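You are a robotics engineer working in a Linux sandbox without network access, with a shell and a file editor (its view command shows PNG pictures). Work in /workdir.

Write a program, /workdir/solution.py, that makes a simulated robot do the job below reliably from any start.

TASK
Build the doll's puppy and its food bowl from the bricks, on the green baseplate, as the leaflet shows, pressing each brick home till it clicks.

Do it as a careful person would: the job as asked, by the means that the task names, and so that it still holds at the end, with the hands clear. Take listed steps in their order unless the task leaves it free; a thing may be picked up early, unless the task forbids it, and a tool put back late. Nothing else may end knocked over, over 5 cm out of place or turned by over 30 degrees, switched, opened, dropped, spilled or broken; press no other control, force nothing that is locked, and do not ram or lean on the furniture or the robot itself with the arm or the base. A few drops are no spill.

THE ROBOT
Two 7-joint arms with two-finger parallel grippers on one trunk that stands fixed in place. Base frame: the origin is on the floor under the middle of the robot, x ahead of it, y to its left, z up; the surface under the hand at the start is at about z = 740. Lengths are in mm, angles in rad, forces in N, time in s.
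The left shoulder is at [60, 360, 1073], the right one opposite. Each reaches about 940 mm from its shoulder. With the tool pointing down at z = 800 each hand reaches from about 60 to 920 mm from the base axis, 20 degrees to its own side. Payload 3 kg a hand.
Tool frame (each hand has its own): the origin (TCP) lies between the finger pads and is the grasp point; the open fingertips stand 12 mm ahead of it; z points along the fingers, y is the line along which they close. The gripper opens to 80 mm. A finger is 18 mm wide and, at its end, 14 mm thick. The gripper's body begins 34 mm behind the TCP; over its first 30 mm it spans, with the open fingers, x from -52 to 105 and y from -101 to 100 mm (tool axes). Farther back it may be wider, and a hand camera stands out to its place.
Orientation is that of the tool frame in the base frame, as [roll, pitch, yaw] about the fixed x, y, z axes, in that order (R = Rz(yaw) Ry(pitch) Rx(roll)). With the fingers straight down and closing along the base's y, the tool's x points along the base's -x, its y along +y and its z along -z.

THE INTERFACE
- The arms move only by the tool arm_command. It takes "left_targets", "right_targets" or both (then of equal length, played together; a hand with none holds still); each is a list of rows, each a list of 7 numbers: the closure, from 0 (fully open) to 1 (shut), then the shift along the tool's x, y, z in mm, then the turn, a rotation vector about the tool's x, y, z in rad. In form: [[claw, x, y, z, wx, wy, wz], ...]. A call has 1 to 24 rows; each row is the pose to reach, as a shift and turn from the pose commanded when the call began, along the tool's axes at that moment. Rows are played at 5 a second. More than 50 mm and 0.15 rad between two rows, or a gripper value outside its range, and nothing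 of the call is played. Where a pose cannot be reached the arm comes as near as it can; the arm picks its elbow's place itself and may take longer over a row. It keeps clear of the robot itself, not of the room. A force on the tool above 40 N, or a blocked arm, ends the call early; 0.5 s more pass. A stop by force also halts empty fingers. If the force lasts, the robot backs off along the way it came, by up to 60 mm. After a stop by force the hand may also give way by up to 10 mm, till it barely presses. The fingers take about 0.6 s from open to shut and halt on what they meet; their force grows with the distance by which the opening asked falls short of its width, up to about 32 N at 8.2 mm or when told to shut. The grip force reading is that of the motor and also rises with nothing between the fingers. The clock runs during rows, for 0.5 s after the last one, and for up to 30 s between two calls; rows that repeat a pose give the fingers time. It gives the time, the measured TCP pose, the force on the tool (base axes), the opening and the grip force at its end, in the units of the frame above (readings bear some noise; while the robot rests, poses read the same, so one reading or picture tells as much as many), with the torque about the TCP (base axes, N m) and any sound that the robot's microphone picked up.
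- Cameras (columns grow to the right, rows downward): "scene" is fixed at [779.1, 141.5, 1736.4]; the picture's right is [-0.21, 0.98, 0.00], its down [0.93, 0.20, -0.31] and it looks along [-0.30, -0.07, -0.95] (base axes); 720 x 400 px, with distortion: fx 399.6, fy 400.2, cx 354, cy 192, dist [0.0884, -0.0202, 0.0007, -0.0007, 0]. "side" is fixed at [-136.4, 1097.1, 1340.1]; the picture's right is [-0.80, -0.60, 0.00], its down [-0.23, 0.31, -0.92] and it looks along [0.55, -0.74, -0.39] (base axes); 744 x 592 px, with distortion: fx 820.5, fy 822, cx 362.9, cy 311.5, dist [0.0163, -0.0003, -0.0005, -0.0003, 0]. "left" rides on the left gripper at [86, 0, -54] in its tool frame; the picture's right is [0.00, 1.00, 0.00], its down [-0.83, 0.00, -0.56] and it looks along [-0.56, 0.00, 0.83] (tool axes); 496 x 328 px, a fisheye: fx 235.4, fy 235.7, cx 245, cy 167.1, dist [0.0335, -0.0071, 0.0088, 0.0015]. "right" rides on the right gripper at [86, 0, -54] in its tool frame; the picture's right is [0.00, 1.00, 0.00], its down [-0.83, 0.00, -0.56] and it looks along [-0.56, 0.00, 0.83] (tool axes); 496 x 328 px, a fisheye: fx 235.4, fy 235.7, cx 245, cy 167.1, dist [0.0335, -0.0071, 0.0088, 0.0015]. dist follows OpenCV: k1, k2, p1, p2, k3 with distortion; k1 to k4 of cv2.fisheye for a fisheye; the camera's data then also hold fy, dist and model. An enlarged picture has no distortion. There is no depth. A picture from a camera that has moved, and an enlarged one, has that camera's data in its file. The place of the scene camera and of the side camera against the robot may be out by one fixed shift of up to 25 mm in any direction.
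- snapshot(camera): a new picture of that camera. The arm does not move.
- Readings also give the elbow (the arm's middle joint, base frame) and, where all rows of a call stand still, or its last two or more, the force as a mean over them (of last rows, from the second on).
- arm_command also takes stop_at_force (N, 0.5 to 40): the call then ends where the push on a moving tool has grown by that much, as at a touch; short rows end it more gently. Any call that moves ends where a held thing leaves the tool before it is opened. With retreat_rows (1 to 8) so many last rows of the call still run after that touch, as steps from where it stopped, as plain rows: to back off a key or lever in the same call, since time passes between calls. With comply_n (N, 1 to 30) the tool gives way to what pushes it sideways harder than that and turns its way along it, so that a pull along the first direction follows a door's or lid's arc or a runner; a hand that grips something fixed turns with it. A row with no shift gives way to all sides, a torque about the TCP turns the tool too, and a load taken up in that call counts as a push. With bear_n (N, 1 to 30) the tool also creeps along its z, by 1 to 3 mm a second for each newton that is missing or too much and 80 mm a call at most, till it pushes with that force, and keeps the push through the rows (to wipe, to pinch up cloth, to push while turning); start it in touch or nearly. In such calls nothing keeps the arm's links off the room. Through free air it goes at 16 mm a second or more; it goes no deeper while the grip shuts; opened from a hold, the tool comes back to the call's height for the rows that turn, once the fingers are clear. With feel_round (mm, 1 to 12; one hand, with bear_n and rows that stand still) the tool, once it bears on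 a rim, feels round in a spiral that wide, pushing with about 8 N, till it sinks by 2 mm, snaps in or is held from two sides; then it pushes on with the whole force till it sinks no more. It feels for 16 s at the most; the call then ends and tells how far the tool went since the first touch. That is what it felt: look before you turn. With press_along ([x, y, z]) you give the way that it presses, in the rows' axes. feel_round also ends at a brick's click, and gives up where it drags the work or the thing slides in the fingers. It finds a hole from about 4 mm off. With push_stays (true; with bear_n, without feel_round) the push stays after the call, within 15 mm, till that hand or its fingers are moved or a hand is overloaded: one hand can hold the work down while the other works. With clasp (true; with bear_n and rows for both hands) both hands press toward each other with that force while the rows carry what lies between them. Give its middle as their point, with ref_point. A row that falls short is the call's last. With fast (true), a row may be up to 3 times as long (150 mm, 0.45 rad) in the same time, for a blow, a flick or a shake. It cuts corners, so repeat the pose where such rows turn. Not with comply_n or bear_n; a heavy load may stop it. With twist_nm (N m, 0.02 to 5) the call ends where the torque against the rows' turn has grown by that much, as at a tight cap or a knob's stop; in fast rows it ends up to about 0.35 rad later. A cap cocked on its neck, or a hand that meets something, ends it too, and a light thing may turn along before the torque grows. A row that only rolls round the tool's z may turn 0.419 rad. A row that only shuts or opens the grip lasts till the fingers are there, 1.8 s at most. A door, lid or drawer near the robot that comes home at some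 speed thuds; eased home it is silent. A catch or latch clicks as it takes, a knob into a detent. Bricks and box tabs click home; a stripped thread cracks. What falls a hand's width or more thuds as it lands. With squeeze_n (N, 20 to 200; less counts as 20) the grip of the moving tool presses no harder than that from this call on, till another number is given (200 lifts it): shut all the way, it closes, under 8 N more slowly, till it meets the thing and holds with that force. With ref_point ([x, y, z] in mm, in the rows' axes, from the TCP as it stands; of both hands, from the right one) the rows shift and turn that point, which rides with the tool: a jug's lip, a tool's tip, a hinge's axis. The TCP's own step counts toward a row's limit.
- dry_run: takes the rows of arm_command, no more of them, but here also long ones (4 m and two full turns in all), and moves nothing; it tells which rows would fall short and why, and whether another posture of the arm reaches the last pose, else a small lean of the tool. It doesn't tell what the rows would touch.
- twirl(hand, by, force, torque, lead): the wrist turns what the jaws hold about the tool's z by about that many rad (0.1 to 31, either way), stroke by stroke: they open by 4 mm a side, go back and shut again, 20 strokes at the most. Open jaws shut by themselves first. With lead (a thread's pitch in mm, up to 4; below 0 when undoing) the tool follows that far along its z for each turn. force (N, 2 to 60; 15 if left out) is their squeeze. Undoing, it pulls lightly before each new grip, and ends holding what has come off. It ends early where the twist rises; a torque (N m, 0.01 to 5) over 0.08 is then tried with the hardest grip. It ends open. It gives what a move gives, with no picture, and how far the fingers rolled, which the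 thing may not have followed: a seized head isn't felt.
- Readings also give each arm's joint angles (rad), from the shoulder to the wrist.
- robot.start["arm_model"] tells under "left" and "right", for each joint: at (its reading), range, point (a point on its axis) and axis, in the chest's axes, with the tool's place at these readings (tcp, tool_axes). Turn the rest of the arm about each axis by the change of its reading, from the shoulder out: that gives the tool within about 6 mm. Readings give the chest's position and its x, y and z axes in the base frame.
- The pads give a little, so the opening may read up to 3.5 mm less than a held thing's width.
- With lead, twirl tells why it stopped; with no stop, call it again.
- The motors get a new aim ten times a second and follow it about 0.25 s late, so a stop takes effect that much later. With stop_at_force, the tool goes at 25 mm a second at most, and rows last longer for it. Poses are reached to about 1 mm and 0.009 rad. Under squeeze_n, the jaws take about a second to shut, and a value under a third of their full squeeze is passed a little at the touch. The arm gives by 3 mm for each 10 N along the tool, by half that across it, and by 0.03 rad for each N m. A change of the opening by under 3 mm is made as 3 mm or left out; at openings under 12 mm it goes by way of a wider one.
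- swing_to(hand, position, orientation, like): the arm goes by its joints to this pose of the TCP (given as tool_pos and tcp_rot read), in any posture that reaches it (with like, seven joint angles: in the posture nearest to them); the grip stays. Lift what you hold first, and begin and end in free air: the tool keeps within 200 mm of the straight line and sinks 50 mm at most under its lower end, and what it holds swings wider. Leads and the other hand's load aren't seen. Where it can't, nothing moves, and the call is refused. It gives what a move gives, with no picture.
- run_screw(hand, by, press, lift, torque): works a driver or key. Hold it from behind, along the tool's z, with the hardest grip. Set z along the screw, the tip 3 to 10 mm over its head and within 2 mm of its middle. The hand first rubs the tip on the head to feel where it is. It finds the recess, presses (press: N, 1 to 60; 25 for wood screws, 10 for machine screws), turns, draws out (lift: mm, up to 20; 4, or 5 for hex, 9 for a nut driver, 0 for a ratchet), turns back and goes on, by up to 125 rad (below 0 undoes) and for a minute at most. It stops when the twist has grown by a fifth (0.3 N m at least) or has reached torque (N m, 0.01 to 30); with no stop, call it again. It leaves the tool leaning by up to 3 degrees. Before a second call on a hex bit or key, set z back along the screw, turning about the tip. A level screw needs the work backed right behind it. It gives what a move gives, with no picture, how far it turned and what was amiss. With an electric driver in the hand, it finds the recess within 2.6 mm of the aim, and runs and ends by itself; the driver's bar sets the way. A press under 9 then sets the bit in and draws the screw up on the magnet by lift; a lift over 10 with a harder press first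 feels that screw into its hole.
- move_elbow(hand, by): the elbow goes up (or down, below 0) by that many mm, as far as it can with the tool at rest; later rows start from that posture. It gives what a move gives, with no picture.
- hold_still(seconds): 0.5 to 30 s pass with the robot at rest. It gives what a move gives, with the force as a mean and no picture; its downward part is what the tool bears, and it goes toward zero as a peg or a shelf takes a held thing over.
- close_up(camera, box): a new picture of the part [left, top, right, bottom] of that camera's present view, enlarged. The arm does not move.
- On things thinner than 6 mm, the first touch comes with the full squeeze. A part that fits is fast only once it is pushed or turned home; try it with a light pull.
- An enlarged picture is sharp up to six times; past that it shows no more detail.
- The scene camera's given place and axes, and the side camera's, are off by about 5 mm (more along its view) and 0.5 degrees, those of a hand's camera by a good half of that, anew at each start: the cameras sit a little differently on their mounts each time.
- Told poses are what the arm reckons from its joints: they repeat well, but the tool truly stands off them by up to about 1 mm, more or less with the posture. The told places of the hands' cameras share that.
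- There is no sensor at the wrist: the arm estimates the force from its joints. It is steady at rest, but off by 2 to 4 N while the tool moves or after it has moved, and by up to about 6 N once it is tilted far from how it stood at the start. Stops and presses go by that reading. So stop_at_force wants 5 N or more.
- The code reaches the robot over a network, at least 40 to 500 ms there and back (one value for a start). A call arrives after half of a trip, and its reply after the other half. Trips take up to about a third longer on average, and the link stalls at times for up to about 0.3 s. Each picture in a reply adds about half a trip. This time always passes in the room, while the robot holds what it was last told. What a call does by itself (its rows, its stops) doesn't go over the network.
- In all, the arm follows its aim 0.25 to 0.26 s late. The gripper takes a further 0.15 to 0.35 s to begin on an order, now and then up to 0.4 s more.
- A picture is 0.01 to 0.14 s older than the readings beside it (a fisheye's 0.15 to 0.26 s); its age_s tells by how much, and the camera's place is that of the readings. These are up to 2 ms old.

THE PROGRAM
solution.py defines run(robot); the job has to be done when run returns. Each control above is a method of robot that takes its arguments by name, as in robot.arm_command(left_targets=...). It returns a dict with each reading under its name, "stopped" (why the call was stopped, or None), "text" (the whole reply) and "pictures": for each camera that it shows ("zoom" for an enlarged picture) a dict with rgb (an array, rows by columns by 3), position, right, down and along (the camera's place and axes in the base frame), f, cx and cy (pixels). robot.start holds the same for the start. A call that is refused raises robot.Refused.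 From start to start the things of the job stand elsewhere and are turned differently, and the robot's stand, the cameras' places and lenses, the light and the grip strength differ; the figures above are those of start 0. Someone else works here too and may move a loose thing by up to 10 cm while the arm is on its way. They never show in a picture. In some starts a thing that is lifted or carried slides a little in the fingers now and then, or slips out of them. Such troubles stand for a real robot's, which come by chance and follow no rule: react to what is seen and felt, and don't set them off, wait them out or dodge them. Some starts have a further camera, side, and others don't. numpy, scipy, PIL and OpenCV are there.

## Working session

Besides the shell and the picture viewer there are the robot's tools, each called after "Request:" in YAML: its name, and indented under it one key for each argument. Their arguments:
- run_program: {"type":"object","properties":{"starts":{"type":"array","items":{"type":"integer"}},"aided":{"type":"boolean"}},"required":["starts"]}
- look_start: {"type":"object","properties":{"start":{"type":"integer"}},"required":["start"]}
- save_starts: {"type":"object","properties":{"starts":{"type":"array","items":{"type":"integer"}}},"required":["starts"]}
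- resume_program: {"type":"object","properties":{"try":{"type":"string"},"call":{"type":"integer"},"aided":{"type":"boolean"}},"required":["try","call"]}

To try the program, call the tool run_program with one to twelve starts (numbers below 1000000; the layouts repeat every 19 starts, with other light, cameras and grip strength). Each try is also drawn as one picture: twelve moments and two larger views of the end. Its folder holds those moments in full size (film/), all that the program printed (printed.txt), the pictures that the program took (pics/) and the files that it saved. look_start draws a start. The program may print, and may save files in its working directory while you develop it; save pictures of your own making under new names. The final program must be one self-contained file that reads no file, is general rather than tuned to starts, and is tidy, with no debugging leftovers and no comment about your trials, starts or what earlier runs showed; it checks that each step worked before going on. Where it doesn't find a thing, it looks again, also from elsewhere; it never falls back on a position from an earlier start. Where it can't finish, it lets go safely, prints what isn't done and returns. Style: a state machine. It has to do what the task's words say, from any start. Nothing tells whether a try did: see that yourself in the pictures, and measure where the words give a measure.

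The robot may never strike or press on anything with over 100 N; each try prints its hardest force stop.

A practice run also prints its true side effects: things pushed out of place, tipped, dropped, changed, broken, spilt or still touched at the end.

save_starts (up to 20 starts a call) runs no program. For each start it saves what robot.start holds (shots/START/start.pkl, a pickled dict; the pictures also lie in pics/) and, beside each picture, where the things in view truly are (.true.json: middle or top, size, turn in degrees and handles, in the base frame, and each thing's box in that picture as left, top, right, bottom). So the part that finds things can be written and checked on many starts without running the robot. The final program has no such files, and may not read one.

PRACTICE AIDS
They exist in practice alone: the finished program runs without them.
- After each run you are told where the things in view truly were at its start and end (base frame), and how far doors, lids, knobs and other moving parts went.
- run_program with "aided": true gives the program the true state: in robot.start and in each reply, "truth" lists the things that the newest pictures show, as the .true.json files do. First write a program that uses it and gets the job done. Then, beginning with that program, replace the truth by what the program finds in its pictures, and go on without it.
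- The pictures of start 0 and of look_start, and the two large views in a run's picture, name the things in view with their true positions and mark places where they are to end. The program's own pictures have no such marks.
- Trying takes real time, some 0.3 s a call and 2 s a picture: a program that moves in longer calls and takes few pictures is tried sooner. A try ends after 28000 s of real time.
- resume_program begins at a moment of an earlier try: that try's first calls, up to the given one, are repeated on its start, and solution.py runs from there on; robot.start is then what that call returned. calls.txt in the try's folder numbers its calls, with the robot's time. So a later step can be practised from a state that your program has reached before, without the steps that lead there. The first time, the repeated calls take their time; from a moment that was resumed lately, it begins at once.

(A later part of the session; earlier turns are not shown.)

Request:
run_program:
  starts: [0,1,3,4,5,6,7,18]
  aided: true

```text
start 0: the program ran to its end; ended at 952 s after 655 calls; force stops 0; side effects: puppy is still touched; picture: runs/025_start0/film.png
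truly, at the start (base frame, mm): green base plate middle [515.0, -1.0, 745.0], turned -92.0 degrees; white two-by-two brick middle [478.0, -201.0, 752.0], turned -103.0 degrees; white two-by-two brick middle [554.0, 225.0, 752.0], turned -82.0 degrees; orange two-by-two brick middle [575.0, 158.0, 752.0], turned 146.0 degrees; orange two-by-two brick middle [628.0, -25.0, 752.0], turned 45.0 degrees; blue two-by-two brick middle [697.0, 10.0, 752.0], turned 172.0 degrees; yellow two-by-two building tile middle [678.0, -105.0, 743.0], turned 102.0 degrees; white two-by-six building plate middle [660.0, 362.0, 745.0], turned -41.0 degrees; orange two-by-four brick middle [568.0, -157.0, 752.0], turned 1.0 degrees; white two-by-two brick middle [426.0, -96.0, 752.0], turned -166.0 degrees; brown two-by-two building tile middle [531.0, 363.0, 743.0], turned 177.0 degrees; orange two-by-two sloped brick middle [515.0, 283.0, 752.0], turned -138.0 degrees; red two-by-two building plate middle [400.0, 18.0, 745.0], turned -73.0 degrees; white two-by-three brick middle [708.0, 95.0, 752.0], turned -91.0 degrees; orange two-by-four building plate middle [453.0, 204.0, 745.0], turned -159.0 degrees; black one-by-two building tile middle [712.0, 473.0, 743.0], turned 57.0 degrees
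truly, at the end (base frame, mm): green base plate middle [513.0, -2.0, 745.0], turned -91.0 degrees; white two-by-two brick middle [513.0, -18.0, 758.0], turned -1.0 degrees; white two-by-two brick middle [513.0, -18.0, 803.0], turned -91.0 degrees; orange two-by-two brick middle [514.0, 46.0, 777.0], turned -1.0 degrees; orange two-by-two brick middle [628.0, -25.0, 752.0], turned 45.0 degrees; blue two-by-two brick middle [480.0, -65.0, 758.0], turned -91.0 degrees; yellow two-by-two building tile middle [480.0, -65.0, 769.0], turned -91.0 degrees; white two-by-six building plate middle [514.0, 14.0, 790.0], turned -91.0 degrees; orange two-by-four brick middle [514.0, 30.0, 803.0], turned 89.0 degrees; white two-by-two brick middle [514.0, 46.0, 758.0], turned -1.0 degrees; brown two-by-two building tile middle [514.0, 14.0, 814.0], turned 89.0 degrees; orange two-by-two sloped brick middle [514.0, 46.0, 822.0], turned -91.0 degrees; red two-by-two building plate middle [513.0, -18.0, 816.0], turned 179.0 degrees; white two-by-three brick middle [513.0, -26.0, 829.0], turned -91.0 degrees; orange two-by-four building plate middle [496.0, 47.0, 857.0], turned -176.0 degrees; black one-by-two building tile middle [712.0, 473.0, 743.0], turned 57.0 degrees
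["refused"])
Refused: -0.10999999999999988 is not a number from 0 to 1

938 recover: -0.10999999999999988 is not a number from 0 to 1
EXC }, **options)
  File "solution.py", line 2068, in g
    _S['calls'] += 1; r = f(**k); _S['t'] = r.get('t', _S['t'])
                          ~^^^^^
           ~~~~~~~~~~~~^^
Refused: -0.10999999999999988 is not a number from 0 to 1

941 recover: -0.10999999999999988 is not a number from 0 to 1
EXC }, **options)
  File "solution.py", line 2068, in g
    _S['calls'] += 1; r = f(**k); _S['t'] = r.get('t', _S['t'])
                          ~^^^^^
           ~~~~~~~~~~~~^^
Refused: -0.10999999999999988 is not a number from 0 to 1

943 recover: -0.10999999999999988 is not a number from 0 to 1
EXC }, **options)
  File "solution.py", line 2068, in g
    _S['calls'] += 1; r = f(**k); _S['t'] = r.get('t', _S['t'])
                          ~^^^^^
           ~~~~~~~~~~~~^^
Refused: -0.10999999999999988 is not a number from 0 to 1

946 recover: -0.10999999999999988 is not a number from 0 to 1
EXC }, **options)
  File "solution.py", line 2068, in g
    _S['calls'] += 1; r = f(**k); _S['t'] = r.get('t', _S['t'])
                          ~^^^^^
           ~~~~~~~~~~~~^^
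Refused: -0.10999999999999988 is not a number from 0 to 1

948 recover: -0.10999999999999988 is not a number from 0 to 1
EXC }, **options)
  File "solution.py", line 2068, in g
    _S['calls'] += 1; r = f(**k); _S['t'] = r.get('t', _S['t'])
                          ~^^^^^
           ~~~~~~~~~~~~^^
Refused: -0.10999999999999988 is not a number from 0 to 1

951 recover: -0.10999999999999988 is not a number from 0 to 1
built 13 troubles 35 real 1234

start 1: the program ran to its end; ended at 1307 s after 784 calls; force stops 0; side effects: puppy is still touched; picture: runs/025_start1/film.png
truly, at the start (base frame, mm): green base plate middle [701.0, -99.0, 745.0], turned -91.0 degrees; white two-by-two brick middle [799.0, -195.0, 752.0], turned 95.0 degrees; white two-by-two brick middle [713.0, 384.0, 752.0], turned -94.0 degrees; orange two-by-two brick middle [590.0, 120.0, 752.0], turned -29.0 degrees; orange two-by-two brick middle [578.0, -89.0, 752.0], turned -51.0 degrees; blue two-by-two brick middle [615.0, 186.0, 752.0], turned 84.0 degrees; yellow two-by-two building tile middle [669.0, -218.0, 743.0], turned 57.0 degrees; white two-by-six building plate middle [789.0, 23.0, 745.0], turned 87.0 degrees; orange two-by-four brick middle [555.0, -387.0, 752.0], turned -165.0 degrees; white two-by-two brick middle [586.0, -229.0, 752.0], turned 7.0 degrees; brown two-by-two building tile middle [781.0, 309.0, 743.0], turned -21.0 degrees; orange two-by-two sloped brick middle [724.0, 151.0, 752.0], turned 95.0 degrees; red two-by-two building plate middle [503.0, 144.0, 745.0], turned 179.0 degrees; white two-by-three brick middle [712.0, 57.0, 752.0], turned -175.0 degrees; orange two-by-four building plate middle [505.0, -201.0, 745.0], turned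 173.0 degrees; black one-by-two building tile middle [640.0, 53.0, 743.0], turned 41.0 degrees
truly, at the end (base frame, mm): green base plate middle [700.0, -100.0, 745.0], turned -91.0 degrees; white two-by-two brick middle [700.0, -116.0, 758.0], turned 179.0 degrees; white two-by-two brick middle [700.0, -116.0, 803.0], turned 179.0 degrees; orange two-by-two brick middle [590.0, 120.0, 752.0], turned -29.0 degrees; orange two-by-two brick middle [700.0, -116.0, 777.0], turned 89.0 degrees; blue two-by-two brick middle [667.0, -163.0, 758.0], turned 179.0 degrees; yellow two-by-two building tile middle [667.0, -163.0, 769.0], turned -1.0 degrees; white two-by-six building plate middle [701.0, -84.0, 790.0], turned 89.0 degrees; orange two-by-four brick middle [701.0, -68.0, 803.0], turned -91.0 degrees; white two-by-two brick middle [701.0, -52.0, 758.0], turned -91.0 degrees; brown two-by-two building tile middle [701.0, -84.0, 814.0], turned -92.0 degrees; orange two-by-two sloped brick middle [701.0, -52.0, 822.0], turned -91.0 degrees; red two-by-two building plate middle [700.0, -116.0, 816.0], turned 179.0 degrees; white two-by-three brick middle [700.0, -124.0, 829.0], turned 89.0 degrees; orange two-by-four building plate middle [540.0, -184.0, 844.0], turned 174.0 degrees; black one-by-two building tile middle [640.0, 53.0, 743.0], turned 41.0 degrees
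sed"])
Refused: -0.10999999999999988 is not a number from 0 to 1

1291 recover: -0.10999999999999988 is not a number from 0 to 1
EXC }, **options)
  File "solution.py", line 2068, in g
    _S['calls'] += 1; r = f(**k); _S['t'] = r.get('t', _S['t'])
                          ~^^^^^
           ~~~~~~~~~~~~^^
Refused: -0.10999999999999988 is not a number from 0 to 1

1294 recover: -0.10999999999999988 is not a number from 0 to 1
EXC }, **options)
  File "solution.py", line 2068, in g
    _S['calls'] += 1; r = f(**k); _S['t'] = r.get('t', _S['t'])
                          ~^^^^^
           ~~~~~~~~~~~~^^
Refused: -0.10999999999999988 is not a number from 0 to 1

1297 recover: -0.10999999999999988 is not a number from 0 to 1
EXC }, **options)
  File "solution.py", line 2068, in g
    _S['calls'] += 1; r = f(**k); _S['t'] = r.get('t', _S['t'])
                          ~^^^^^
           ~~~~~~~~~~~~^^
Refused: -0.10999999999999988 is not a number from 0 to 1

1300 recover: -0.10999999999999988 is not a number from 0 to 1
EXC }, **options)
  File "solution.py", line 2068, in g
    _S['calls'] += 1; r = f(**k); _S['t'] = r.get('t', _S['t'])
                          ~^^^^^
           ~~~~~~~~~~~~^^
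Refused: -0.10999999999999988 is not a number from 0 to 1

1303 recover: -0.10999999999999988 is not a number from 0 to 1
EXC }, **options)
  File "solution.py", line 2068, in g
    _S['calls'] += 1; r = f(**k); _S['t'] = r.get('t', _S['t'])
                          ~^^^^^
           ~~~~~~~~~~~~^^
Refused: -0.10999999999999988 is not a number from 0 to 1

1306 recover: -0.10999999999999988 is not a number from 0 to 1
built 13 troubles 35 real 1730

start 3: the program ran to its end; ended at 1733 s after 941 calls; force stops 0; side effects: none; picture: runs/025_start3/film.png
truly, at the start (base frame, mm): green base plate middle [561.0, 52.0, 745.0], turned -89.0 degrees; white two-by-two brick middle [616.0, -234.0, 752.0], turned 124.0 degrees; white two-by-two brick middle [600.0, 182.0, 752.0], turned 162.0 degrees; orange two-by-two brick middle [522.0, 326.0, 752.0], turned -83.0 degrees; orange two-by-two brick middle [467.0, -295.0, 752.0], turned 120.0 degrees; blue two-by-two brick middle [411.0, 144.0, 752.0], turned 130.0 degrees; yellow two-by-two building tile middle [393.0, 79.0, 743.0], turned 33.0 degrees; white two-by-six building plate middle [590.0, 416.0, 745.0], turned 50.0 degrees; orange two-by-four brick middle [466.0, -165.0, 752.0], turned 170.0 degrees; white two-by-two brick middle [428.0, -25.0, 752.0], turned 88.0 degrees; brown two-by-two building tile middle [537.0, 209.0, 743.0], turned -69.0 degrees; orange two-by-two sloped brick middle [402.0, 260.0, 752.0], turned 163.0 degrees; red two-by-two building plate middle [456.0, -239.0, 745.0], turned -92.0 degrees; white two-by-three brick middle [364.0, 404.0, 752.0], turned -78.0 degrees; orange two-by-four building plate middle [654.0, -117.0, 745.0], turned -95.0 degrees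; black one-by-two building tile middle [474.0, 254.0, 743.0], turned -171.0 degrees
truly, at the end (base frame, mm): green base plate middle [556.0, 51.0, 745.0], turned -88.0 degrees; white two-by-two brick middle [555.0, 67.0, 758.0], turned 92.0 degrees; white two-by-two brick middle [555.0, 67.0, 803.0], turned -178.0 degrees; orange two-by-two brick middle [555.0, 67.0, 777.0], turned 2.0 degrees; orange two-by-two brick middle [555.0, 67.0, 854.0], turned -178.0 degrees; blue two-by-two brick middle [585.0, 116.0, 758.0], turned -88.0 degrees; yellow two-by-two building tile middle [585.0, 116.0, 769.0], turned 92.0 degrees; white two-by-six building plate middle [556.0, 35.0, 790.0], turned -88.0 degrees; orange two-by-four brick middle [557.0, 19.0, 803.0], turned -88.0 degrees; white two-by-two brick middle [557.0, 3.0, 758.0], turned -178.0 degrees; brown two-by-two building tile middle [556.0, 35.0, 814.0], turned -88.0 degrees; orange two-by-two sloped brick middle [557.0, 3.0, 822.0], turned 92.0 degrees; red two-by-two building plate middle [555.0, 67.0, 816.0], turned -88.0 degrees; white two-by-three brick middle [555.0, 75.0, 829.0], turned 92.0 degrees; orange two-by-four building plate middle [555.0, 67.0, 867.0], turned 2.0 degrees; black one-by-two building tile middle [554.0, 91.0, 839.0], turned -178.0 degrees
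122 approach: DROP 1 white 2x2 brick from [576.7 -11.9 802.2 | 76.9]
149 HUNT white 2x2 brick at [577. -34.] pics 44.. -> [574.6 -32.5 747.0 | -9.0] tilt 22 score 0.74
196 HUNT white 2x2 brick at [443. -54.] pics 48.. -> [442.6 -53.5 740.0 | 119.2] tilt 0 score 0.74
285 approach: DROP 2 orange 2x2 brick from [455.1 41.6 802.0 | -57.1]
317 HUNT orange 2x2 brick at [456.  40.] pics 71.. -> [455.9 40.9 740.0 | -57.4] tilt 0 score 0.76
427 approach: DROP 4 blue 2x2 brick from [433.2 140.7 804.5 | -133.0]
461 HUNT blue 2x2 brick at [411. 147.] pics 101.. -> [410.4 143.6 740.0 | -49.9] tilt 0 score 0.77
710 approach: DROP 9 brown 2x2 tile from [537.0 209.4 790.4 | -68.6]
742 HUNT brown 2x2 tile at [534. 213.] pics 160.. -> [537.2 209.6 740.0 | -158.5] tilt 0 score 0.74
819 approach: DROP 10 red 2x2 plate from [517.6 -58.2 851.7 | 92.9]
849 HUNT red 2x2 plate at [504. -93.] pics 180.. -> [505.4 -93.6 740.0 | -87.2] tilt 0 score 0.70
926 approach: DROP 11 orange sloped brick from [505.3 92.9 852.8 | -65.4]
959 HUNT orange sloped brick at [426.  34.] pics 201.. -> [424.2 23.5 756.0 | -97.6] tilt 90 score 0.73
1036 HUNT orange sloped brick at [425. -58.] pics 205.. -> [423.6 -55.1 740.0 | -60.9] tilt 0 score 0.71
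1134 approach: DROP 12 white 2x3 brick from [510.5 161.9 837.5 | 0.1]
1168 HUNT white 2x3 brick at [531. 149.] pics 225.. -> [528.8 151.1 765.9 | -17.2] tilt 164 score 0.72
1236 HUNT white 2x3 brick at [ 492. -194.] pics 229.. -> [493.9 -196.3 757.1 | 130.3] tilt 90 score 0.64
1317 HUNT white 2x3 brick at [424. -56.] pics 233.. -> [420.3 -49.3 740.0 | 28.3] tilt 0 score 0.77
built 20 troubles 11 real 2225

start 4: the program ran to its end; ended at 1160 s after 779 calls; force stops 0; side effects: puppy is still touched; picture: runs/025_start4/film.png
truly, at the start (base frame, mm): green base plate middle [664.0, -47.0, 745.0], turned -92.0 degrees; white two-by-two brick middle [528.0, -53.0, 752.0], turned -128.0 degrees; white two-by-two brick middle [567.0, 64.0, 752.0], turned 70.0 degrees; orange two-by-two brick middle [511.0, 23.0, 752.0], turned 180.0 degrees; orange two-by-two brick middle [686.0, -239.0, 752.0], turned -129.0 degrees; blue two-by-two brick middle [520.0, 220.0, 752.0], turned 164.0 degrees; yellow two-by-two building tile middle [752.0, -297.0, 743.0], turned 8.0 degrees; white two-by-six building plate middle [766.0, 362.0, 745.0], turned -158.0 degrees; orange two-by-four brick middle [582.0, -232.0, 752.0], turned -143.0 degrees; white two-by-two brick middle [536.0, -125.0, 752.0], turned -171.0 degrees; brown two-by-two building tile middle [854.0, 290.0, 743.0], turned 153.0 degrees; orange two-by-two sloped brick middle [606.0, 210.0, 752.0], turned -150.0 degrees; red two-by-two building plate middle [615.0, -371.0, 745.0], turned 129.0 degrees; white two-by-three brick middle [642.0, 273.0, 752.0], turned -30.0 degrees; orange two-by-four building plate middle [773.0, -72.0, 745.0], turned 7.0 degrees; black one-by-two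 building tile middle [510.0, 100.0, 743.0], turned -120.0 degrees
truly, at the end (base frame, mm): green base plate middle [660.0, -47.0, 745.0], turned -91.0 degrees; white two-by-two brick middle [660.0, -63.0, 758.0], turned -1.0 degrees; white two-by-two brick middle [660.0, -63.0, 803.0], turned -1.0 degrees; orange two-by-two brick middle [660.0, -63.0, 777.0], turned 89.0 degrees; orange two-by-two brick middle [686.0, -239.0, 752.0], turned -129.0 degrees; blue two-by-two brick middle [627.0, -111.0, 758.0], turned -91.0 degrees; yellow two-by-two building tile middle [627.0, -111.0, 769.0], turned 89.0 degrees; white two-by-six building plate middle [661.0, -31.0, 790.0], turned 89.0 degrees; orange two-by-four brick middle [661.0, -15.0, 803.0], turned -91.0 degrees; white two-by-two brick middle [661.0, 1.0, 758.0], turned 179.0 degrees; brown two-by-two building tile middle [661.0, -31.0, 814.0], turned 179.0 degrees; orange two-by-two sloped brick middle [661.0, 1.0, 822.0], turned -91.0 degrees; red two-by-two building plate middle [660.0, -63.0, 816.0], turned 179.0 degrees; white two-by-three brick middle [660.0, -72.0, 829.0], turned -91.0 degrees; orange two-by-four building plate middle [773.0, -72.0, 745.0], turned 7.0 degrees; black one-by-two building tile middle [510.0, 100.0, 743.0], turned -120.0 degrees
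sed"])
Refused: -0.10999999999999988 is not a number from 0 to 1

1145 recover: -0.10999999999999988 is not a number from 0 to 1
EXC }, **options)
  File "solution.py", line 2068, in g
    _S['calls'] += 1; r = f(**k); _S['t'] = r.get('t', _S['t'])
                          ~^^^^^
           ~~~~~~~~~~~~^^
Refused: -0.10999999999999988 is not a number from 0 to 1

1148 recover: -0.10999999999999988 is not a number from 0 to 1
EXC }, **options)
  File "solution.py", line 2068, in g
    _S['calls'] += 1; r = f(**k); _S['t'] = r.get('t', _S['t'])
                          ~^^^^^
           ~~~~~~~~~~~~^^
Refused: -0.10999999999999988 is not a number from 0 to 1

1150 recover: -0.10999999999999988 is not a number from 0 to 1
EXC }, **options)
  File "solution.py", line 2068, in g
    _S['calls'] += 1; r = f(**k); _S['t'] = r.get('t', _S['t'])
                          ~^^^^^
           ~~~~~~~~~~~~^^
Refused: -0.10999999999999988 is not a number from 0 to 1

1153 recover: -0.10999999999999988 is not a number from 0 to 1
EXC }, **options)
  File "solution.py", line 2068, in g
    _S['calls'] += 1; r = f(**k); _S['t'] = r.get('t', _S['t'])
                          ~^^^^^
           ~~~~~~~~~~~~^^
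Refused: -0.10999999999999988 is not a number from 0 to 1

1156 recover: -0.10999999999999988 is not a number from 0 to 1
EXC }, **options)
  File "solution.py", line 2068, in g
    _S['calls'] += 1; r = f(**k); _S['t'] = r.get('t', _S['t'])
                          ~^^^^^
           ~~~~~~~~~~~~^^
Refused: -0.10999999999999988 is not a number from 0 to 1

1159 recover: -0.10999999999999988 is not a number from 0 to 1
built 13 troubles 35 real 1530

start 5: the program ran to its end; ended at 666 s after 467 calls; force stops 0; side effects: puppy is still touched; picture: runs/025_start5/film.png
truly, at the start (base frame, mm): green base plate middle [579.0, -84.0, 745.0], turned -92.0 degrees; white two-by-two brick middle [480.0, -321.0, 752.0], turned 12.0 degrees; white two-by-two brick middle [513.0, 110.0, 752.0], turned 133.0 degrees; orange two-by-two brick middle [700.0, -58.0, 752.0], turned 170.0 degrees; orange two-by-two brick middle [610.0, -325.0, 752.0], turned -112.0 degrees; blue two-by-two brick middle [723.0, 328.0, 752.0], turned 64.0 degrees; yellow two-by-two building tile middle [695.0, -308.0, 743.0], turned -28.0 degrees; white two-by-six building plate middle [666.0, 206.0, 745.0], turned -104.0 degrees; orange two-by-four brick middle [566.0, 49.0, 752.0], turned 14.0 degrees; white two-by-two brick middle [626.0, -426.0, 752.0], turned 161.0 degrees; brown two-by-two building tile middle [447.0, 167.0, 743.0], turned -165.0 degrees; orange two-by-two sloped brick middle [467.0, 19.0, 752.0], turned -146.0 degrees; red two-by-two building plate middle [520.0, -487.0, 745.0], turned 72.0 degrees; white two-by-three brick middle [583.0, -227.0, 752.0], turned 15.0 degrees; orange two-by-four building plate middle [720.0, -192.0, 745.0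], turned -25.0 degrees; black one-by-two building tile middle [450.0, 85.0, 743.0], turned -3.0 degrees
truly, at the end (base frame, mm): green base plate middle [578.0, -82.0, 745.0], turned -91.0 degrees; white two-by-two brick middle [579.0, -34.0, 758.0], turned -91.0 degrees; white two-by-two brick middle [578.0, -98.0, 758.0], turned -91.0 degrees; orange two-by-two brick middle [700.0, -58.0, 752.0], turned 170.0 degrees; orange two-by-two brick middle [578.0, -98.0, 777.0], turned -1.0 degrees; blue two-by-two brick middle [545.0, -146.0, 758.0], turned -91.0 degrees; yellow two-by-two building tile middle [545.0, -146.0, 769.0], turned 179.0 degrees; white two-by-six building plate middle [578.0, -66.0, 790.0], turned -91.0 degrees; orange two-by-four brick middle [567.0, 36.0, 822.0], turned 0.0 degrees; white two-by-two brick middle [626.0, -426.0, 752.0], turned 161.0 degrees; brown two-by-two building tile middle [447.0, 167.0, 743.0], turned -165.0 degrees; orange two-by-two sloped brick middle [467.0, 19.0, 752.0], turned -146.0 degrees; red two-by-two building plate middle [520.0, -487.0, 745.0], turned 72.0 degrees; white two-by-three brick middle [583.0, -227.0, 752.0], turned 15.0 degrees; orange two-by-four building plate middle [720.0, -192.0, 745.0], turned -25.0 degrees; black one-by-two building tile middle [450.0, 85.0, 743.0], turned -3.0 degrees
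ot["refused"])
Refused: -0.10999999999999988 is not a number from 0 to 1

652 recover: -0.10999999999999988 is not a number from 0 to 1
EXC }, **options)
  File "solution.py", line 2068, in g
    _S['calls'] += 1; r = f(**k); _S['t'] = r.get('t', _S['t'])
                          ~^^^^^
           ~~~~~~~~~~~~^^
Refused: -0.10999999999999988 is not a number from 0 to 1

655 recover: -0.10999999999999988 is not a number from 0 to 1
EXC }, **options)
  File "solution.py", line 2068, in g
    _S['calls'] += 1; r = f(**k); _S['t'] = r.get('t', _S['t'])
                          ~^^^^^
           ~~~~~~~~~~~~^^
Refused: -0.10999999999999988 is not a number from 0 to 1

658 recover: -0.10999999999999988 is not a number from 0 to 1
EXC }, **options)
  File "solution.py", line 2068, in g
    _S['calls'] += 1; r = f(**k); _S['t'] = r.get('t', _S['t'])
                          ~^^^^^
           ~~~~~~~~~~~~^^
Refused: -0.10999999999999988 is not a number from 0 to 1

660 recover: -0.10999999999999988 is not a number from 0 to 1
EXC }, **options)
  File "solution.py", line 2068, in g
    _S['calls'] += 1; r = f(**k); _S['t'] = r.get('t', _S['t'])
                          ~^^^^^
           ~~~~~~~~~~~~^^
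Refused: -0.10999999999999988 is not a number from 0 to 1

663 recover: -0.10999999999999988 is not a number from 0 to 1
EXC }, **options)
  File "solution.py", line 2068, in g
    _S['calls'] += 1; r = f(**k); _S['t'] = r.get('t', _S['t'])
                          ~^^^^^
           ~~~~~~~~~~~~^^
Refused: -0.10999999999999988 is not a number from 0 to 1

666 recover: -0.10999999999999988 is not a number from 0 to 1
built 7 troubles 35 real 918

start 6: the program ran to its end; ended at 542 s after 444 calls; force stops 0; side effects: puppy is still touched; picture: runs/025_start6/film.png
truly, at the start (base frame, mm): green base plate middle [561.0, 52.0, 745.0], turned -89.0 degrees; white two-by-two brick middle [684.0, -121.0, 752.0], turned -3.0 degrees; white two-by-two brick middle [653.0, 372.0, 752.0], turned -144.0 degrees; orange two-by-two brick middle [535.0, 354.0, 752.0], turned 45.0 degrees; orange two-by-two brick middle [568.0, -201.0, 752.0], turned -146.0 degrees; blue two-by-two brick middle [441.0, 56.0, 752.0], turned 61.0 degrees; yellow two-by-two building tile middle [468.0, -37.0, 743.0], turned 84.0 degrees; white two-by-six building plate middle [628.0, 267.0, 745.0], turned -22.0 degrees; orange two-by-four brick middle [686.0, -36.0, 752.0], turned -65.0 degrees; white two-by-two brick middle [640.0, -219.0, 752.0], turned -44.0 degrees; brown two-by-two building tile middle [534.0, 237.0, 743.0], turned -123.0 degrees; orange two-by-two sloped brick middle [652.0, 53.0, 752.0], turned 140.0 degrees; red two-by-two building plate middle [450.0, 196.0, 745.0], turned 168.0 degrees; white two-by-three brick middle [508.0, 429.0, 752.0], turned 155.0 degrees; orange two-by-four building plate middle [418.0, -143.0, 745.0], turned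 -89.0 degrees; black one-by-two building tile middle [551.0, 180.0, 743.0], turned -71.0 degrees
truly, at the end (base frame, mm): green base plate middle [561.0, 48.0, 745.0], turned -89.0 degrees; white two-by-two brick middle [684.0, -121.0, 752.0], turned -3.0 degrees; white two-by-two brick middle [560.0, 64.0, 758.0], turned -89.0 degrees; orange two-by-two brick middle [560.0, 64.0, 777.0], turned 91.0 degrees; orange two-by-two brick middle [568.0, -201.0, 752.0], turned -146.0 degrees; blue two-by-two brick middle [591.0, 113.0, 758.0], turned 91.0 degrees; yellow two-by-two building tile middle [591.0, 113.0, 769.0], turned 91.0 degrees; white two-by-six building plate middle [561.0, 32.0, 790.0], turned -89.0 degrees; orange two-by-four brick middle [633.0, -14.0, 811.0], turned -76.0 degrees; white two-by-two brick middle [562.0, 0.0, 758.0], turned 1.0 degrees; brown two-by-two building tile middle [534.0, 237.0, 743.0], turned -123.0 degrees; orange two-by-two sloped brick middle [652.0, 53.0, 752.0], turned 140.0 degrees; red two-by-two building plate middle [450.0, 196.0, 745.0], turned 168.0 degrees; white two-by-three brick middle [508.0, 429.0, 752.0], turned 155.0 degrees; orange two-by-four building plate middle [418.0, -143.0, 745.0], turned -89.0 degrees; black one-by-two building tile middle [551.0, 180.0, 743.0], turned -71.0 degrees
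ot["refused"])
Refused: -0.10999999999999988 is not a number from 0 to 1

530 recover: -0.10999999999999988 is not a number from 0 to 1
EXC }, **options)
  File "solution.py", line 2068, in g
    _S['calls'] += 1; r = f(**k); _S['t'] = r.get('t', _S['t'])
                          ~^^^^^
           ~~~~~~~~~~~~^^
Refused: -0.10999999999999988 is not a number from 0 to 1

532 recover: -0.10999999999999988 is not a number from 0 to 1
EXC }, **options)
  File "solution.py", line 2068, in g
    _S['calls'] += 1; r = f(**k); _S['t'] = r.get('t', _S['t'])
                          ~^^^^^
           ~~~~~~~~~~~~^^
Refused: -0.10999999999999988 is not a number from 0 to 1

534 recover: -0.10999999999999988 is not a number from 0 to 1
EXC }, **options)
  File "solution.py", line 2068, in g
    _S['calls'] += 1; r = f(**k); _S['t'] = r.get('t', _S['t'])
                          ~^^^^^
           ~~~~~~~~~~~~^^
Refused: -0.10999999999999988 is not a number from 0 to 1

537 recover: -0.10999999999999988 is not a number from 0 to 1
EXC }, **options)
  File "solution.py", line 2068, in g
    _S['calls'] += 1; r = f(**k); _S['t'] = r.get('t', _S['t'])
                          ~^^^^^
           ~~~~~~~~~~~~^^
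Refused: -0.10999999999999988 is not a number from 0 to 1

539 recover: -0.10999999999999988 is not a number from 0 to 1
EXC }, **options)
  File "solution.py", line 2068, in g
    _S['calls'] += 1; r = f(**k); _S['t'] = r.get('t', _S['t'])
                          ~^^^^^
           ~~~~~~~~~~~~^^
Refused: -0.10999999999999988 is not a number from 0 to 1

541 recover: -0.10999999999999988 is not a number from 0 to 1
built 7 troubles 35 real 821

start 7: the program ran to its end; ended at 1294 s after 760 calls; force stops 0; side effects: none; picture: runs/025_start7/film.png
truly, at the start (base frame, mm): green base plate middle [667.0, 80.0, 745.0], turned 91.0 degrees; white two-by-two brick middle [423.0, 1.0, 752.0], turned 27.0 degrees; white two-by-two brick middle [581.0, 165.0, 752.0], turned 90.0 degrees; orange two-by-two brick middle [712.0, 253.0, 752.0], turned 151.0 degrees; orange two-by-two brick middle [580.0, -103.0, 752.0], turned -102.0 degrees; blue two-by-two brick middle [548.0, 97.0, 752.0], turned 118.0 degrees; yellow two-by-two building tile middle [450.0, -224.0, 743.0], turned 179.0 degrees; white two-by-six building plate middle [450.0, 272.0, 745.0], turned -56.0 degrees; orange two-by-four brick middle [597.0, -218.0, 752.0], turned -97.0 degrees; white two-by-two brick middle [566.0, -45.0, 752.0], turned 93.0 degrees; brown two-by-two building tile middle [563.0, 253.0, 743.0], turned 15.0 degrees; orange two-by-two sloped brick middle [842.0, 315.0, 752.0], turned 121.0 degrees; red two-by-two building plate middle [657.0, -72.0, 745.0], turned 139.0 degrees; white two-by-three brick middle [611.0, 415.0, 752.0], turned -47.0 degrees; orange two-by-four building plate middle [472.0, -148.0, 745.0], turned 74.0 degrees; black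 one-by-two building tile middle [643.0, 252.0, 743.0], turned 138.0 degrees
truly, at the end (base frame, mm): green base plate middle [666.0, 77.0, 745.0], turned 90.0 degrees; white two-by-two brick middle [666.0, 93.0, 758.0], turned 90.0 degrees; white two-by-two brick middle [666.0, 29.0, 758.0], turned 90.0 degrees; orange two-by-two brick middle [712.0, 253.0, 752.0], turned 151.0 degrees; orange two-by-two brick middle [666.0, 29.0, 777.0], turned -90.0 degrees; blue two-by-two brick middle [698.0, 141.0, 758.0], turned -90.0 degrees; yellow two-by-two building tile middle [698.0, 141.0, 769.0], turned -90.0 degrees; white two-by-six building plate middle [666.0, 61.0, 790.0], turned -90.0 degrees; orange two-by-four brick middle [666.0, 45.0, 803.0], turned -90.0 degrees; white two-by-two brick middle [666.0, 93.0, 803.0], turned 90.0 degrees; brown two-by-two building tile middle [666.0, 61.0, 814.0], turned 0.0 degrees; orange two-by-two sloped brick middle [718.0, 98.0, 759.0], turned 91.0 degrees; red two-by-two building plate middle [666.0, 93.0, 816.0], turned -180.0 degrees; white two-by-three brick middle [611.0, 415.0, 752.0], turned -47.0 degrees; orange two-by-four building plate middle [472.0, -148.0, 745.0], turned 74.0 degrees; black one-by-two building tile middle [643.0, 252.0, 743.0], turned 138.0 degrees
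165 approach: DROP 3 orange 2x2 brick from [595.9 -37.9 827.3 | 41.0]
188 HUNT orange 2x2 brick at [669. -16.] pics 64.. -> [665.1 -20.4 763.3 | -82.4] tilt 179 score 0.62
252 HUNT orange 2x2 brick at [447.  24.] pics 68.. -> [428.0 -9.4 763.4 | 151.1] tilt 179 score 0.80
313 HUNT orange 2x2 brick at [512. 336.] pics 72.. -> [512.2 335.5 756.1 | -0.6] tilt 90 score 0.69
383 HUNT orange 2x2 brick at [443.  56.] pics 76.. -> [441.2 54.1 740.0 | 150.3] tilt 0 score 0.77
439 approach: DROP 4 blue 2x2 brick from [547.5 96.9 826.6 | -152.6]
468 HUNT blue 2x2 brick at [553.  94.] pics 96.. -> [547.9 97.3 740.0 | -62.4] tilt 0 score 0.80
642 approach: DROP 8 white 2x2 brick from [587.2 -16.9 851.8 | 92.9]
666 HUNT white 2x2 brick at [588. -16.] pics 148.. -> [587.5 -16.2 740.0 | 3.0] tilt 0 score 0.65
825 approach: DROP 11 orange sloped brick from [702.9 88.6 951.5 | -82.9]
854 HUNT orange sloped brick at [715.  93.] pics 191.. -> [702.9 89.4 750.2 | 96.7] tilt 0 score 0.65
892 grasp: the left hand was stopped in row 2 (left hand): the held thing left the tool; the commanded pose is now the measured one
920 HUNT orange sloped brick at [711. 100.] pics 199.. -> [711.2 98.1 749.6 | 91.5] tilt 37 score 0.66
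1259 no orange sloped brick can be found and taken
built 11 troubles 8 real 1964

start 18: the program ran to its end; ended at 1129 s after 736 calls; force stops 0; side effects: puppy is still touched; picture: runs/025_start18/film.png
truly, at the start (base frame, mm): green base plate middle [692.0, 90.0, 745.0], turned -97.0 degrees; white two-by-two brick middle [653.0, -282.0, 752.0], turned -2.0 degrees; white two-by-two brick middle [656.0, 219.0, 752.0], turned 70.0 degrees; orange two-by-two brick middle [599.0, 427.0, 752.0], turned 169.0 degrees; orange two-by-two brick middle [658.0, -57.0, 752.0], turned -6.0 degrees; blue two-by-two brick middle [784.0, 162.0, 752.0], turned -103.0 degrees; yellow two-by-two building tile middle [840.0, 65.0, 743.0], turned 75.0 degrees; white two-by-six building plate middle [667.0, 393.0, 745.0], turned -75.0 degrees; orange two-by-four brick middle [563.0, -40.0, 752.0], turned -60.0 degrees; white two-by-two brick middle [570.0, -163.0, 752.0], turned -122.0 degrees; brown two-by-two building tile middle [938.0, 336.0, 743.0], turned -169.0 degrees; orange two-by-two sloped brick middle [794.0, 221.0, 752.0], turned 134.0 degrees; red two-by-two building plate middle [778.0, -242.0, 745.0], turned 39.0 degrees; white two-by-three brick middle [559.0, 102.0, 752.0], turned 75.0 degrees; orange two-by-four building plate middle [812.0, -162.0, 745.0], turned -35.0 degrees; black one-by-two building tile middle [549.0, 400.0, 743.0], turned 39.0 degrees
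truly, at the end (base frame, mm): green base plate middle [690.0, 92.0, 745.0], turned -96.0 degrees; white two-by-two brick middle [689.0, 76.0, 803.0], turned -6.0 degrees; white two-by-two brick middle [696.0, 140.0, 758.0], turned -96.0 degrees; orange two-by-two brick middle [696.0, 140.0, 777.0], turned -6.0 degrees; orange two-by-two brick middle [689.0, 76.0, 777.0], turned 84.0 degrees; blue two-by-two brick middle [651.0, 32.0, 758.0], turned -96.0 degrees; yellow two-by-two building tile middle [651.0, 32.0, 769.0], turned -96.0 degrees; white two-by-six building plate middle [692.0, 108.0, 790.0], turned -96.0 degrees; orange two-by-four brick middle [694.0, 124.0, 803.0], turned -96.0 degrees; white two-by-two brick middle [689.0, 76.0, 758.0], turned 84.0 degrees; brown two-by-two building tile middle [692.0, 108.0, 814.0], turned 84.0 degrees; orange two-by-two sloped brick middle [696.0, 140.0, 822.0], turned -96.0 degrees; red two-by-two building plate middle [689.0, 76.0, 816.0], turned 84.0 degrees; white two-by-three brick middle [688.0, 68.0, 829.0], turned 84.0 degrees; orange two-by-four building plate middle [750.0, -44.0, 844.0], turned -20.0 degrees; black one-by-two building tile middle [549.0, 400.0, 743.0], turned 39.0 degrees
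sed"])
Refused: -0.10999999999999988 is not a number from 0 to 1

1113 recover: -0.10999999999999988 is not a number from 0 to 1
EXC }, **options)
  File "solution.py", line 2068, in g
    _S['calls'] += 1; r = f(**k); _S['t'] = r.get('t', _S['t'])
                          ~^^^^^
           ~~~~~~~~~~~~^^
Refused: -0.10999999999999988 is not a number from 0 to 1

1116 recover: -0.10999999999999988 is not a number from 0 to 1
EXC }, **options)
  File "solution.py", line 2068, in g
    _S['calls'] += 1; r = f(**k); _S['t'] = r.get('t', _S['t'])
                          ~^^^^^
           ~~~~~~~~~~~~^^
Refused: -0.10999999999999988 is not a number from 0 to 1

1119 recover: -0.10999999999999988 is not a number from 0 to 1
EXC }, **options)
  File "solution.py", line 2068, in g
    _S['calls'] += 1; r = f(**k); _S['t'] = r.get('t', _S['t'])
                          ~^^^^^
           ~~~~~~~~~~~~^^
Refused: -0.10999999999999988 is not a number from 0 to 1

1122 recover: -0.10999999999999988 is not a number from 0 to 1
EXC }, **options)
  File "solution.py", line 2068, in g
    _S['calls'] += 1; r = f(**k); _S['t'] = r.get('t', _S['t'])
                          ~^^^^^
           ~~~~~~~~~~~~^^
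Refused: -0.10999999999999988 is not a number from 0 to 1

1125 recover: -0.10999999999999988 is not a number from 0 to 1
EXC }, **options)
  File "solution.py", line 2068, in g
    _S['calls'] += 1; r = f(**k); _S['t'] = r.get('t', _S['t'])
                          ~^^^^^
           ~~~~~~~~~~~~^^
Refused: -0.10999999999999988 is not a number from 0 to 1

1128 recover: -0.10999999999999988 is not a number from 0 to 1
built 13 troubles 35 real 1481
```

```bash
cd /workdir; for s in 0 1 4 5 6 18; do echo == $s; grep -E "HUNT [a-z]|PRINT|RESCUE" runs/025_start$s/log.txt | grep -v "not a number\|not done" | cut -c1-170; done; echo; grep -n -A12 "RESCUE" runs/025_start7/log.txt | tail -22 | cut -c1-200
```

```text
== 0
 220.5 PRINT approach: DROP 4 blue 2x2 brick from [530.0 -46.4 826.6 | -71.7]
 257.6    HUNT blue 2x2 brick at [547. -58.] pics 74.. -> [535.1 -53.6 765.8 | -108.6] tilt 91 score 0.55
 257.6    RESCUE tilt 91 -> 19 lean 45/27 side 0.70 share 0.81 sq 1
 326.9    HUNT blue 2x2 brick at [497. 144.] pics 78.. -> [494.9 143.8 740.0 | 88.9] tilt 0 score 0.78
 396.7 PRINT approach: DROP 5 yellow 2x2 tile from [662.1 -101.5 802.4 | 26.0]
 419.5    HUNT yellow 2x2 tile at [ 659. -102.] pics 98.. -> [662.5 -102.4 740.0 | 25.6] tilt 0 score 0.68
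 676.0 PRINT approach: DROP 11 orange sloped brick from [515.0 201.8 802.2 | -122.4]
 705.7    HUNT orange sloped brick at [517. 217.] pics 168.. -> [514.8 215.4 740.0 | -125.3] tilt 0 score 0.76
 784.4 PRINT approach: DROP 12 white 2x3 brick from [603.5 30.4 838.2 | -96.6]
 812.3    HUNT white 2x3 brick at [610.  29.] pics 188.. -> [603.5 30.0 740.0 | 173.6] tilt 0 score 0.79
== 1
 100.8 PRINT approach: DROP 1 white 2x2 brick from [798.8 -195.8 801.8 | 94.9]
 128.1    HUNT white 2x2 brick at [ 799. -193.] pics 44.. -> [798.1 -196.3 740.0 | 4.5] tilt 0 score 0.77
 307.8 PRINT approach: DROP 4 blue 2x2 brick from [640.8 11.1 826.5 | 132.8]
 349.8    HUNT blue 2x2 brick at [643.  26.] pics 87.. -> [637.9 28.1 743.8 | -51.5] tilt 14 score 0.71
 349.8    RESCUE tilt 14 -> 0 lean 0/14 side 0.00 share 0.83 sq 1
 404.4    HUNT blue 2x2 brick at [583. -27.] pics 91.. -> [583.5 -27.1 740.0 | 60.2] tilt 0 score 0.80
 485.8 PRINT approach: DROP 5 yellow 2x2 tile from [669.3 -218.9 801.6 | 56.8]
 511.6    HUNT yellow 2x2 tile at [ 668. -221.] pics 114.. -> [669.0 -218.8 740.0 | -33.6] tilt 0 score 0.74
 628.8 PRINT approach: DROP 7 orange 2x4 brick from [678.7 -117.8 834.0 | 78.6]
 654.6    HUNT orange 2x4 brick at [ 602. -110.] pics 147.. -> [599.3 -109.5 763.9 | 54.7] tilt 180 score 0.81
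 654.6    RESCUE tilt 180 -> 90 lean 36/54 side 0.06 share 0.19 sq 1
 724.6    HUNT orange 2x4 brick at [509.  24.] pics 151.. -> [508.1 25.0 756.0 | 43.4] tilt 90 score 0.72
 724.6    RESCUE tilt 90 -> 13 lean 27/50 side 0.18 share 0.69 sq 1
 781.4    HUNT orange 2x4 brick at [504.  31.] pics 155.. -> [501.2 36.0 740.0 | -150.3] tilt 0 score 0.78
 875.4 PRINT approach: DROP 8 white 2x2 brick from [703.9 12.5 876.4 | -69.6]
 903.4    HUNT white 2x2 brick at [703.  16.] pics 175.. -> [701.3 19.4 740.0 | -159.3] tilt 0 score 0.67
1082.3 PRINT approach: DROP 11 orange sloped brick from [529.9 3.6 826.7 | -11.9]
1113.7    HUNT orange sloped brick at [528.   5.] pics 217.. -> [529.7 3.8 740.0 | -11.8] tilt 0 score 0.71
== 4
 101.8 PRINT approach: DROP 0 white 2x2 brick from [536.2 -124.3 802.1 | 98.9]
 130.7    HUNT white 2x2 brick at [ 537. -122.] pics 58.. -> [536.3 -124.4 740.0 | -81.0] tilt 0 score 0.68
 406.1 PRINT approach: DROP 5 yellow 2x2 tile from [731.8 -267.0 801.8 | 35.5]
 431.7    HUNT yellow 2x2 tile at [ 728. -263.] pics 124.. -> [732.7 -266.2 740.0 | -144.5] tilt 0 score 0.81
 503.0 PRINT approach: DROP 6 white 2x6 plate from [696.2 99.2 802.7 | -53.2]
 530.6    HUNT white 2x6 plate at [701. 100.] pics 144.. -> [701.1 100.1 743.8 | 127.7] tilt 5 score 0.81
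 530.6    RESCUE tilt 5 -> 3 lean 27/27 side 0.17 share 0.11 sq 1
 598.5    HUNT white 2x6 plate at [498. -31.] pics 148.. -> [497.3 -31.3 740.0 | -30.0] tilt 0 score 0.80
 776.6 PRINT approach: DROP 9 brown 2x2 tile from [719.3 61.0 852.5 | -71.0]
 806.3    HUNT brown 2x2 tile at [730.  90.] pics 191.. -> [732.6 87.5 740.0 | -156.7] tilt 0 score 0.77
 976.2 PRINT approach: DROP 12 white 2x3 brick from [653.7 63.3 877.2 | -68.4]
1006.5    HUNT white 2x3 brick at [628.  63.] pics 234.. -> [626.7 62.9 740.0 | -94.8] tilt 0 score 0.71
== 5
  55.2 PRINT approach: the right hand was stopped in row 6 (right hand): the held thing left the tool; the commanded pose is now the measured one
  85.7    HUNT white 2x2 brick at [571. -65.] pics 34.. -> [568.0 -69.0 750.2 | 160.6] tilt 0 score 0.68
  85.7    RESCUE tilt 0 -> 0 lean 0/0 side 0.00 share 0.67 sq 1
 131.6    HUNT white 2x2 brick at [465. -66.] pics 38.. -> [464.9 -65.8 740.0 | -120.0] tilt 0 score 0.74
 197.3 PRINT approach: DROP 1 white 2x2 brick from [519.9 91.8 802.3 | -125.2]
 228.3    HUNT white 2x2 brick at [518.  94.] pics 58.. -> [519.9 91.7 740.0 | -35.8] tilt 0 score 0.70
 239.6 PRINT reach: the white 2x2 brick is not where it was
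 494.5 PRINT approach: DROP 6 white 2x6 plate from [628.0 85.2 827.2 | -98.4]
 520.3    HUNT white 2x6 plate at [630. 112.] pics 123.. -> [635.5 108.3 740.0 | 80.5] tilt 0 score 0.79
== 6
 168.1 PRINT approach: DROP 3 orange 2x2 brick from [545.2 252.8 802.0 | -29.9]
 193.0    HUNT orange 2x2 brick at [546. 263.] pics 67.. -> [544.7 261.1 743.6 | -28.6] tilt 13 score 0.73
 193.0    RESCUE tilt 13 -> 0 lean 13/0 side 0.21 share 0.67 sq 1
 246.1    HUNT orange 2x2 brick at [ 520. -105.] pics 71.. -> [522.9 -105.1 740.0 | -90.1] tilt 0 score 0.76
 305.9 PRINT approach: DROP 4 blue 2x2 brick from [441.3 56.9 793.1 | -28.5]
 331.0    HUNT blue 2x2 brick at [445.  57.] pics 91.. -> [441.9 56.9 740.0 | -28.8] tilt 0 score 0.77
== 18
 106.1 PRINT approach: DROP 0 white 2x2 brick from [652.0 220.0 802.0 | -19.8]
 134.9    HUNT white 2x2 brick at [657. 221.] pics 58.. -> [655.1 218.0 740.0 | 160.1] tilt 0 score 0.69
 146.1 PRINT reach: the white 2x2 brick is not where it was
 219.5 PRINT approach: the right hand was stopped in row 8 (right hand): the held thing left the tool; the commanded pose is now the measured one
 247.1    HUNT white 2x2 brick at [ 587. -129.] pics 83.. -> [586.1 -129.8 740.0 | -103.8] tilt 0 score 0.78
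 320.3 PRINT approach: DROP 2 orange 2x2 brick from [633.4 325.9 801.5 | -73.1]
 351.4    HUNT orange 2x2 brick at [633. 330.] pics 103.. -> [633.7 326.5 740.0 | 16.3] tilt 0 score 0.67
 461.7 PRINT approach: DROP 4 blue 2x2 brick from [782.5 161.5 827.2 | -13.7]
 487.6    HUNT blue 2x2 brick at [784. 161.] pics 136.. -> [783.0 160.8 740.0 | -105.4] tilt 0 score 0.57
 939.3 PRINT approach: DROP 12 white 2x3 brick from [584.7 94.9 834.6 | -49.9]
 972.6    HUNT white 2x3 brick at [581.  98.] pics 239.. -> [580.4 95.7 740.0 | 46.3] tilt 0 score 0.69

219- 332.6    cmd r 10  [477.2, 335.0, 802.3] F [0.4, 0.4, 0.6] w 46.8 j 1.0 1.1 0.3 1.1 -1.1 0.9 1.7
220- 332.6 GRASP (real 567 call 194)
221- 335.0    cmd r 2 {'stop_at_force': 9} [498.2, 335.1, 771.9] F [-0.2, 0.3, 1.4] w 46.8 j 1.0 1.3 0.3 0.9 -1.1 0.9 1.7
222- 336.9    cmd r 1  [498.1, 335.3, 772.1] F [0.1, 0.5, 0.8] w 31.2 j 1.0 1.3 0.3 0.9 -1.1 0.9 1.7
223- 339.7    cmd r 4 {'stop_at_force': 15} [476.2, 335.2, 808.7] F [1.5, 0.5, -0.9] w 31.2 j 1.0 1.1 0.3 1.1 -1.1 0.9 1.7
224- 339.7    TAKEN [ 1.09  0.   -0.16  0.    1.68  0.  ] z 52.69
225- 339.7 SET_DOWN (real 574 call 197)
226- 345.3    cmd r 24  [450.7, 78.6, 802.4] F [-2.3, 2.0, -1.5] w 31.2 j 0.4 1.1 0.7 1.3 -0.6 1.7 0.2
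--
692: 853.9    RESCUE tilt 0 -> 1 lean 15/13 side 0.10 share 0.36 sq 0
693- 853.9    JOB left orange sloped brick [703.0 89.3 775.2 | -0.0] seat None spot [462.3 55.7 740.7 | -113.3] cost 126 grip 40 w 35 open 43 slack 53
694- 853.9 REACH (real 1227 call 551)
695- 887.5    cmd l 13  [713.1, 88.9, 811.9] F [0.5, 0.4, 0.0] w 42.6 j 0.4 1.0 -0.1 1.2 0.2 1.2 0.3
696- 887.5 GRASP (real 1250 call 552)
697- 890.0    cmd l 2 {'stop_at_force': 9} [703.2, 89.9, 775.0] F [0.6, 0.7, 0.5] w 42.6 j 0.4 1.0 -0.1 1.2 0.2 1.2 0.3
698- 891.3    cmd l 1  [704.8, 89.6, 779.9] F [0.4, 2.3, 7.7] w 17.2 j 0.4 1.0 -0.1 1.2 0.2 1.2 0.3
699- 892.4    cmd l 4 {'stop_at_force': 15} [704.9, 89.0, 787.3] F [-0.5, 0.2, 2.9] w 0.0 j 0.4 1.0 -0.1 1.2 0.2 1.2 0.3 stopped in row 2 (left hand): the held thing left the tool; the commanded pose 
700- 892.4 PRINT grasp: the left hand was stopped in row 2 (left hand): the held thing left the tool; the commanded pose is now the measured one
701- 892.4 RECOVER (real 1258 call 555)
702- 895.9    cmd l 2  [713.3, 89.5, 822.0] F [0.2, -0.8, 0.4] w 0.0 j 0.4 1.0 -0.1 1.2 0.2 1.2 0.3
703- 898.3    cmd l 8  [584.4, 198.8, 1059.4] F [1.1, 0.5, 0.8] w 0.0 j 0.5 0.0 -0.2 2.1 0.0 1.0 0.3
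704- 898.3    base [665.1 76.6 740.0 | 90.3]
```

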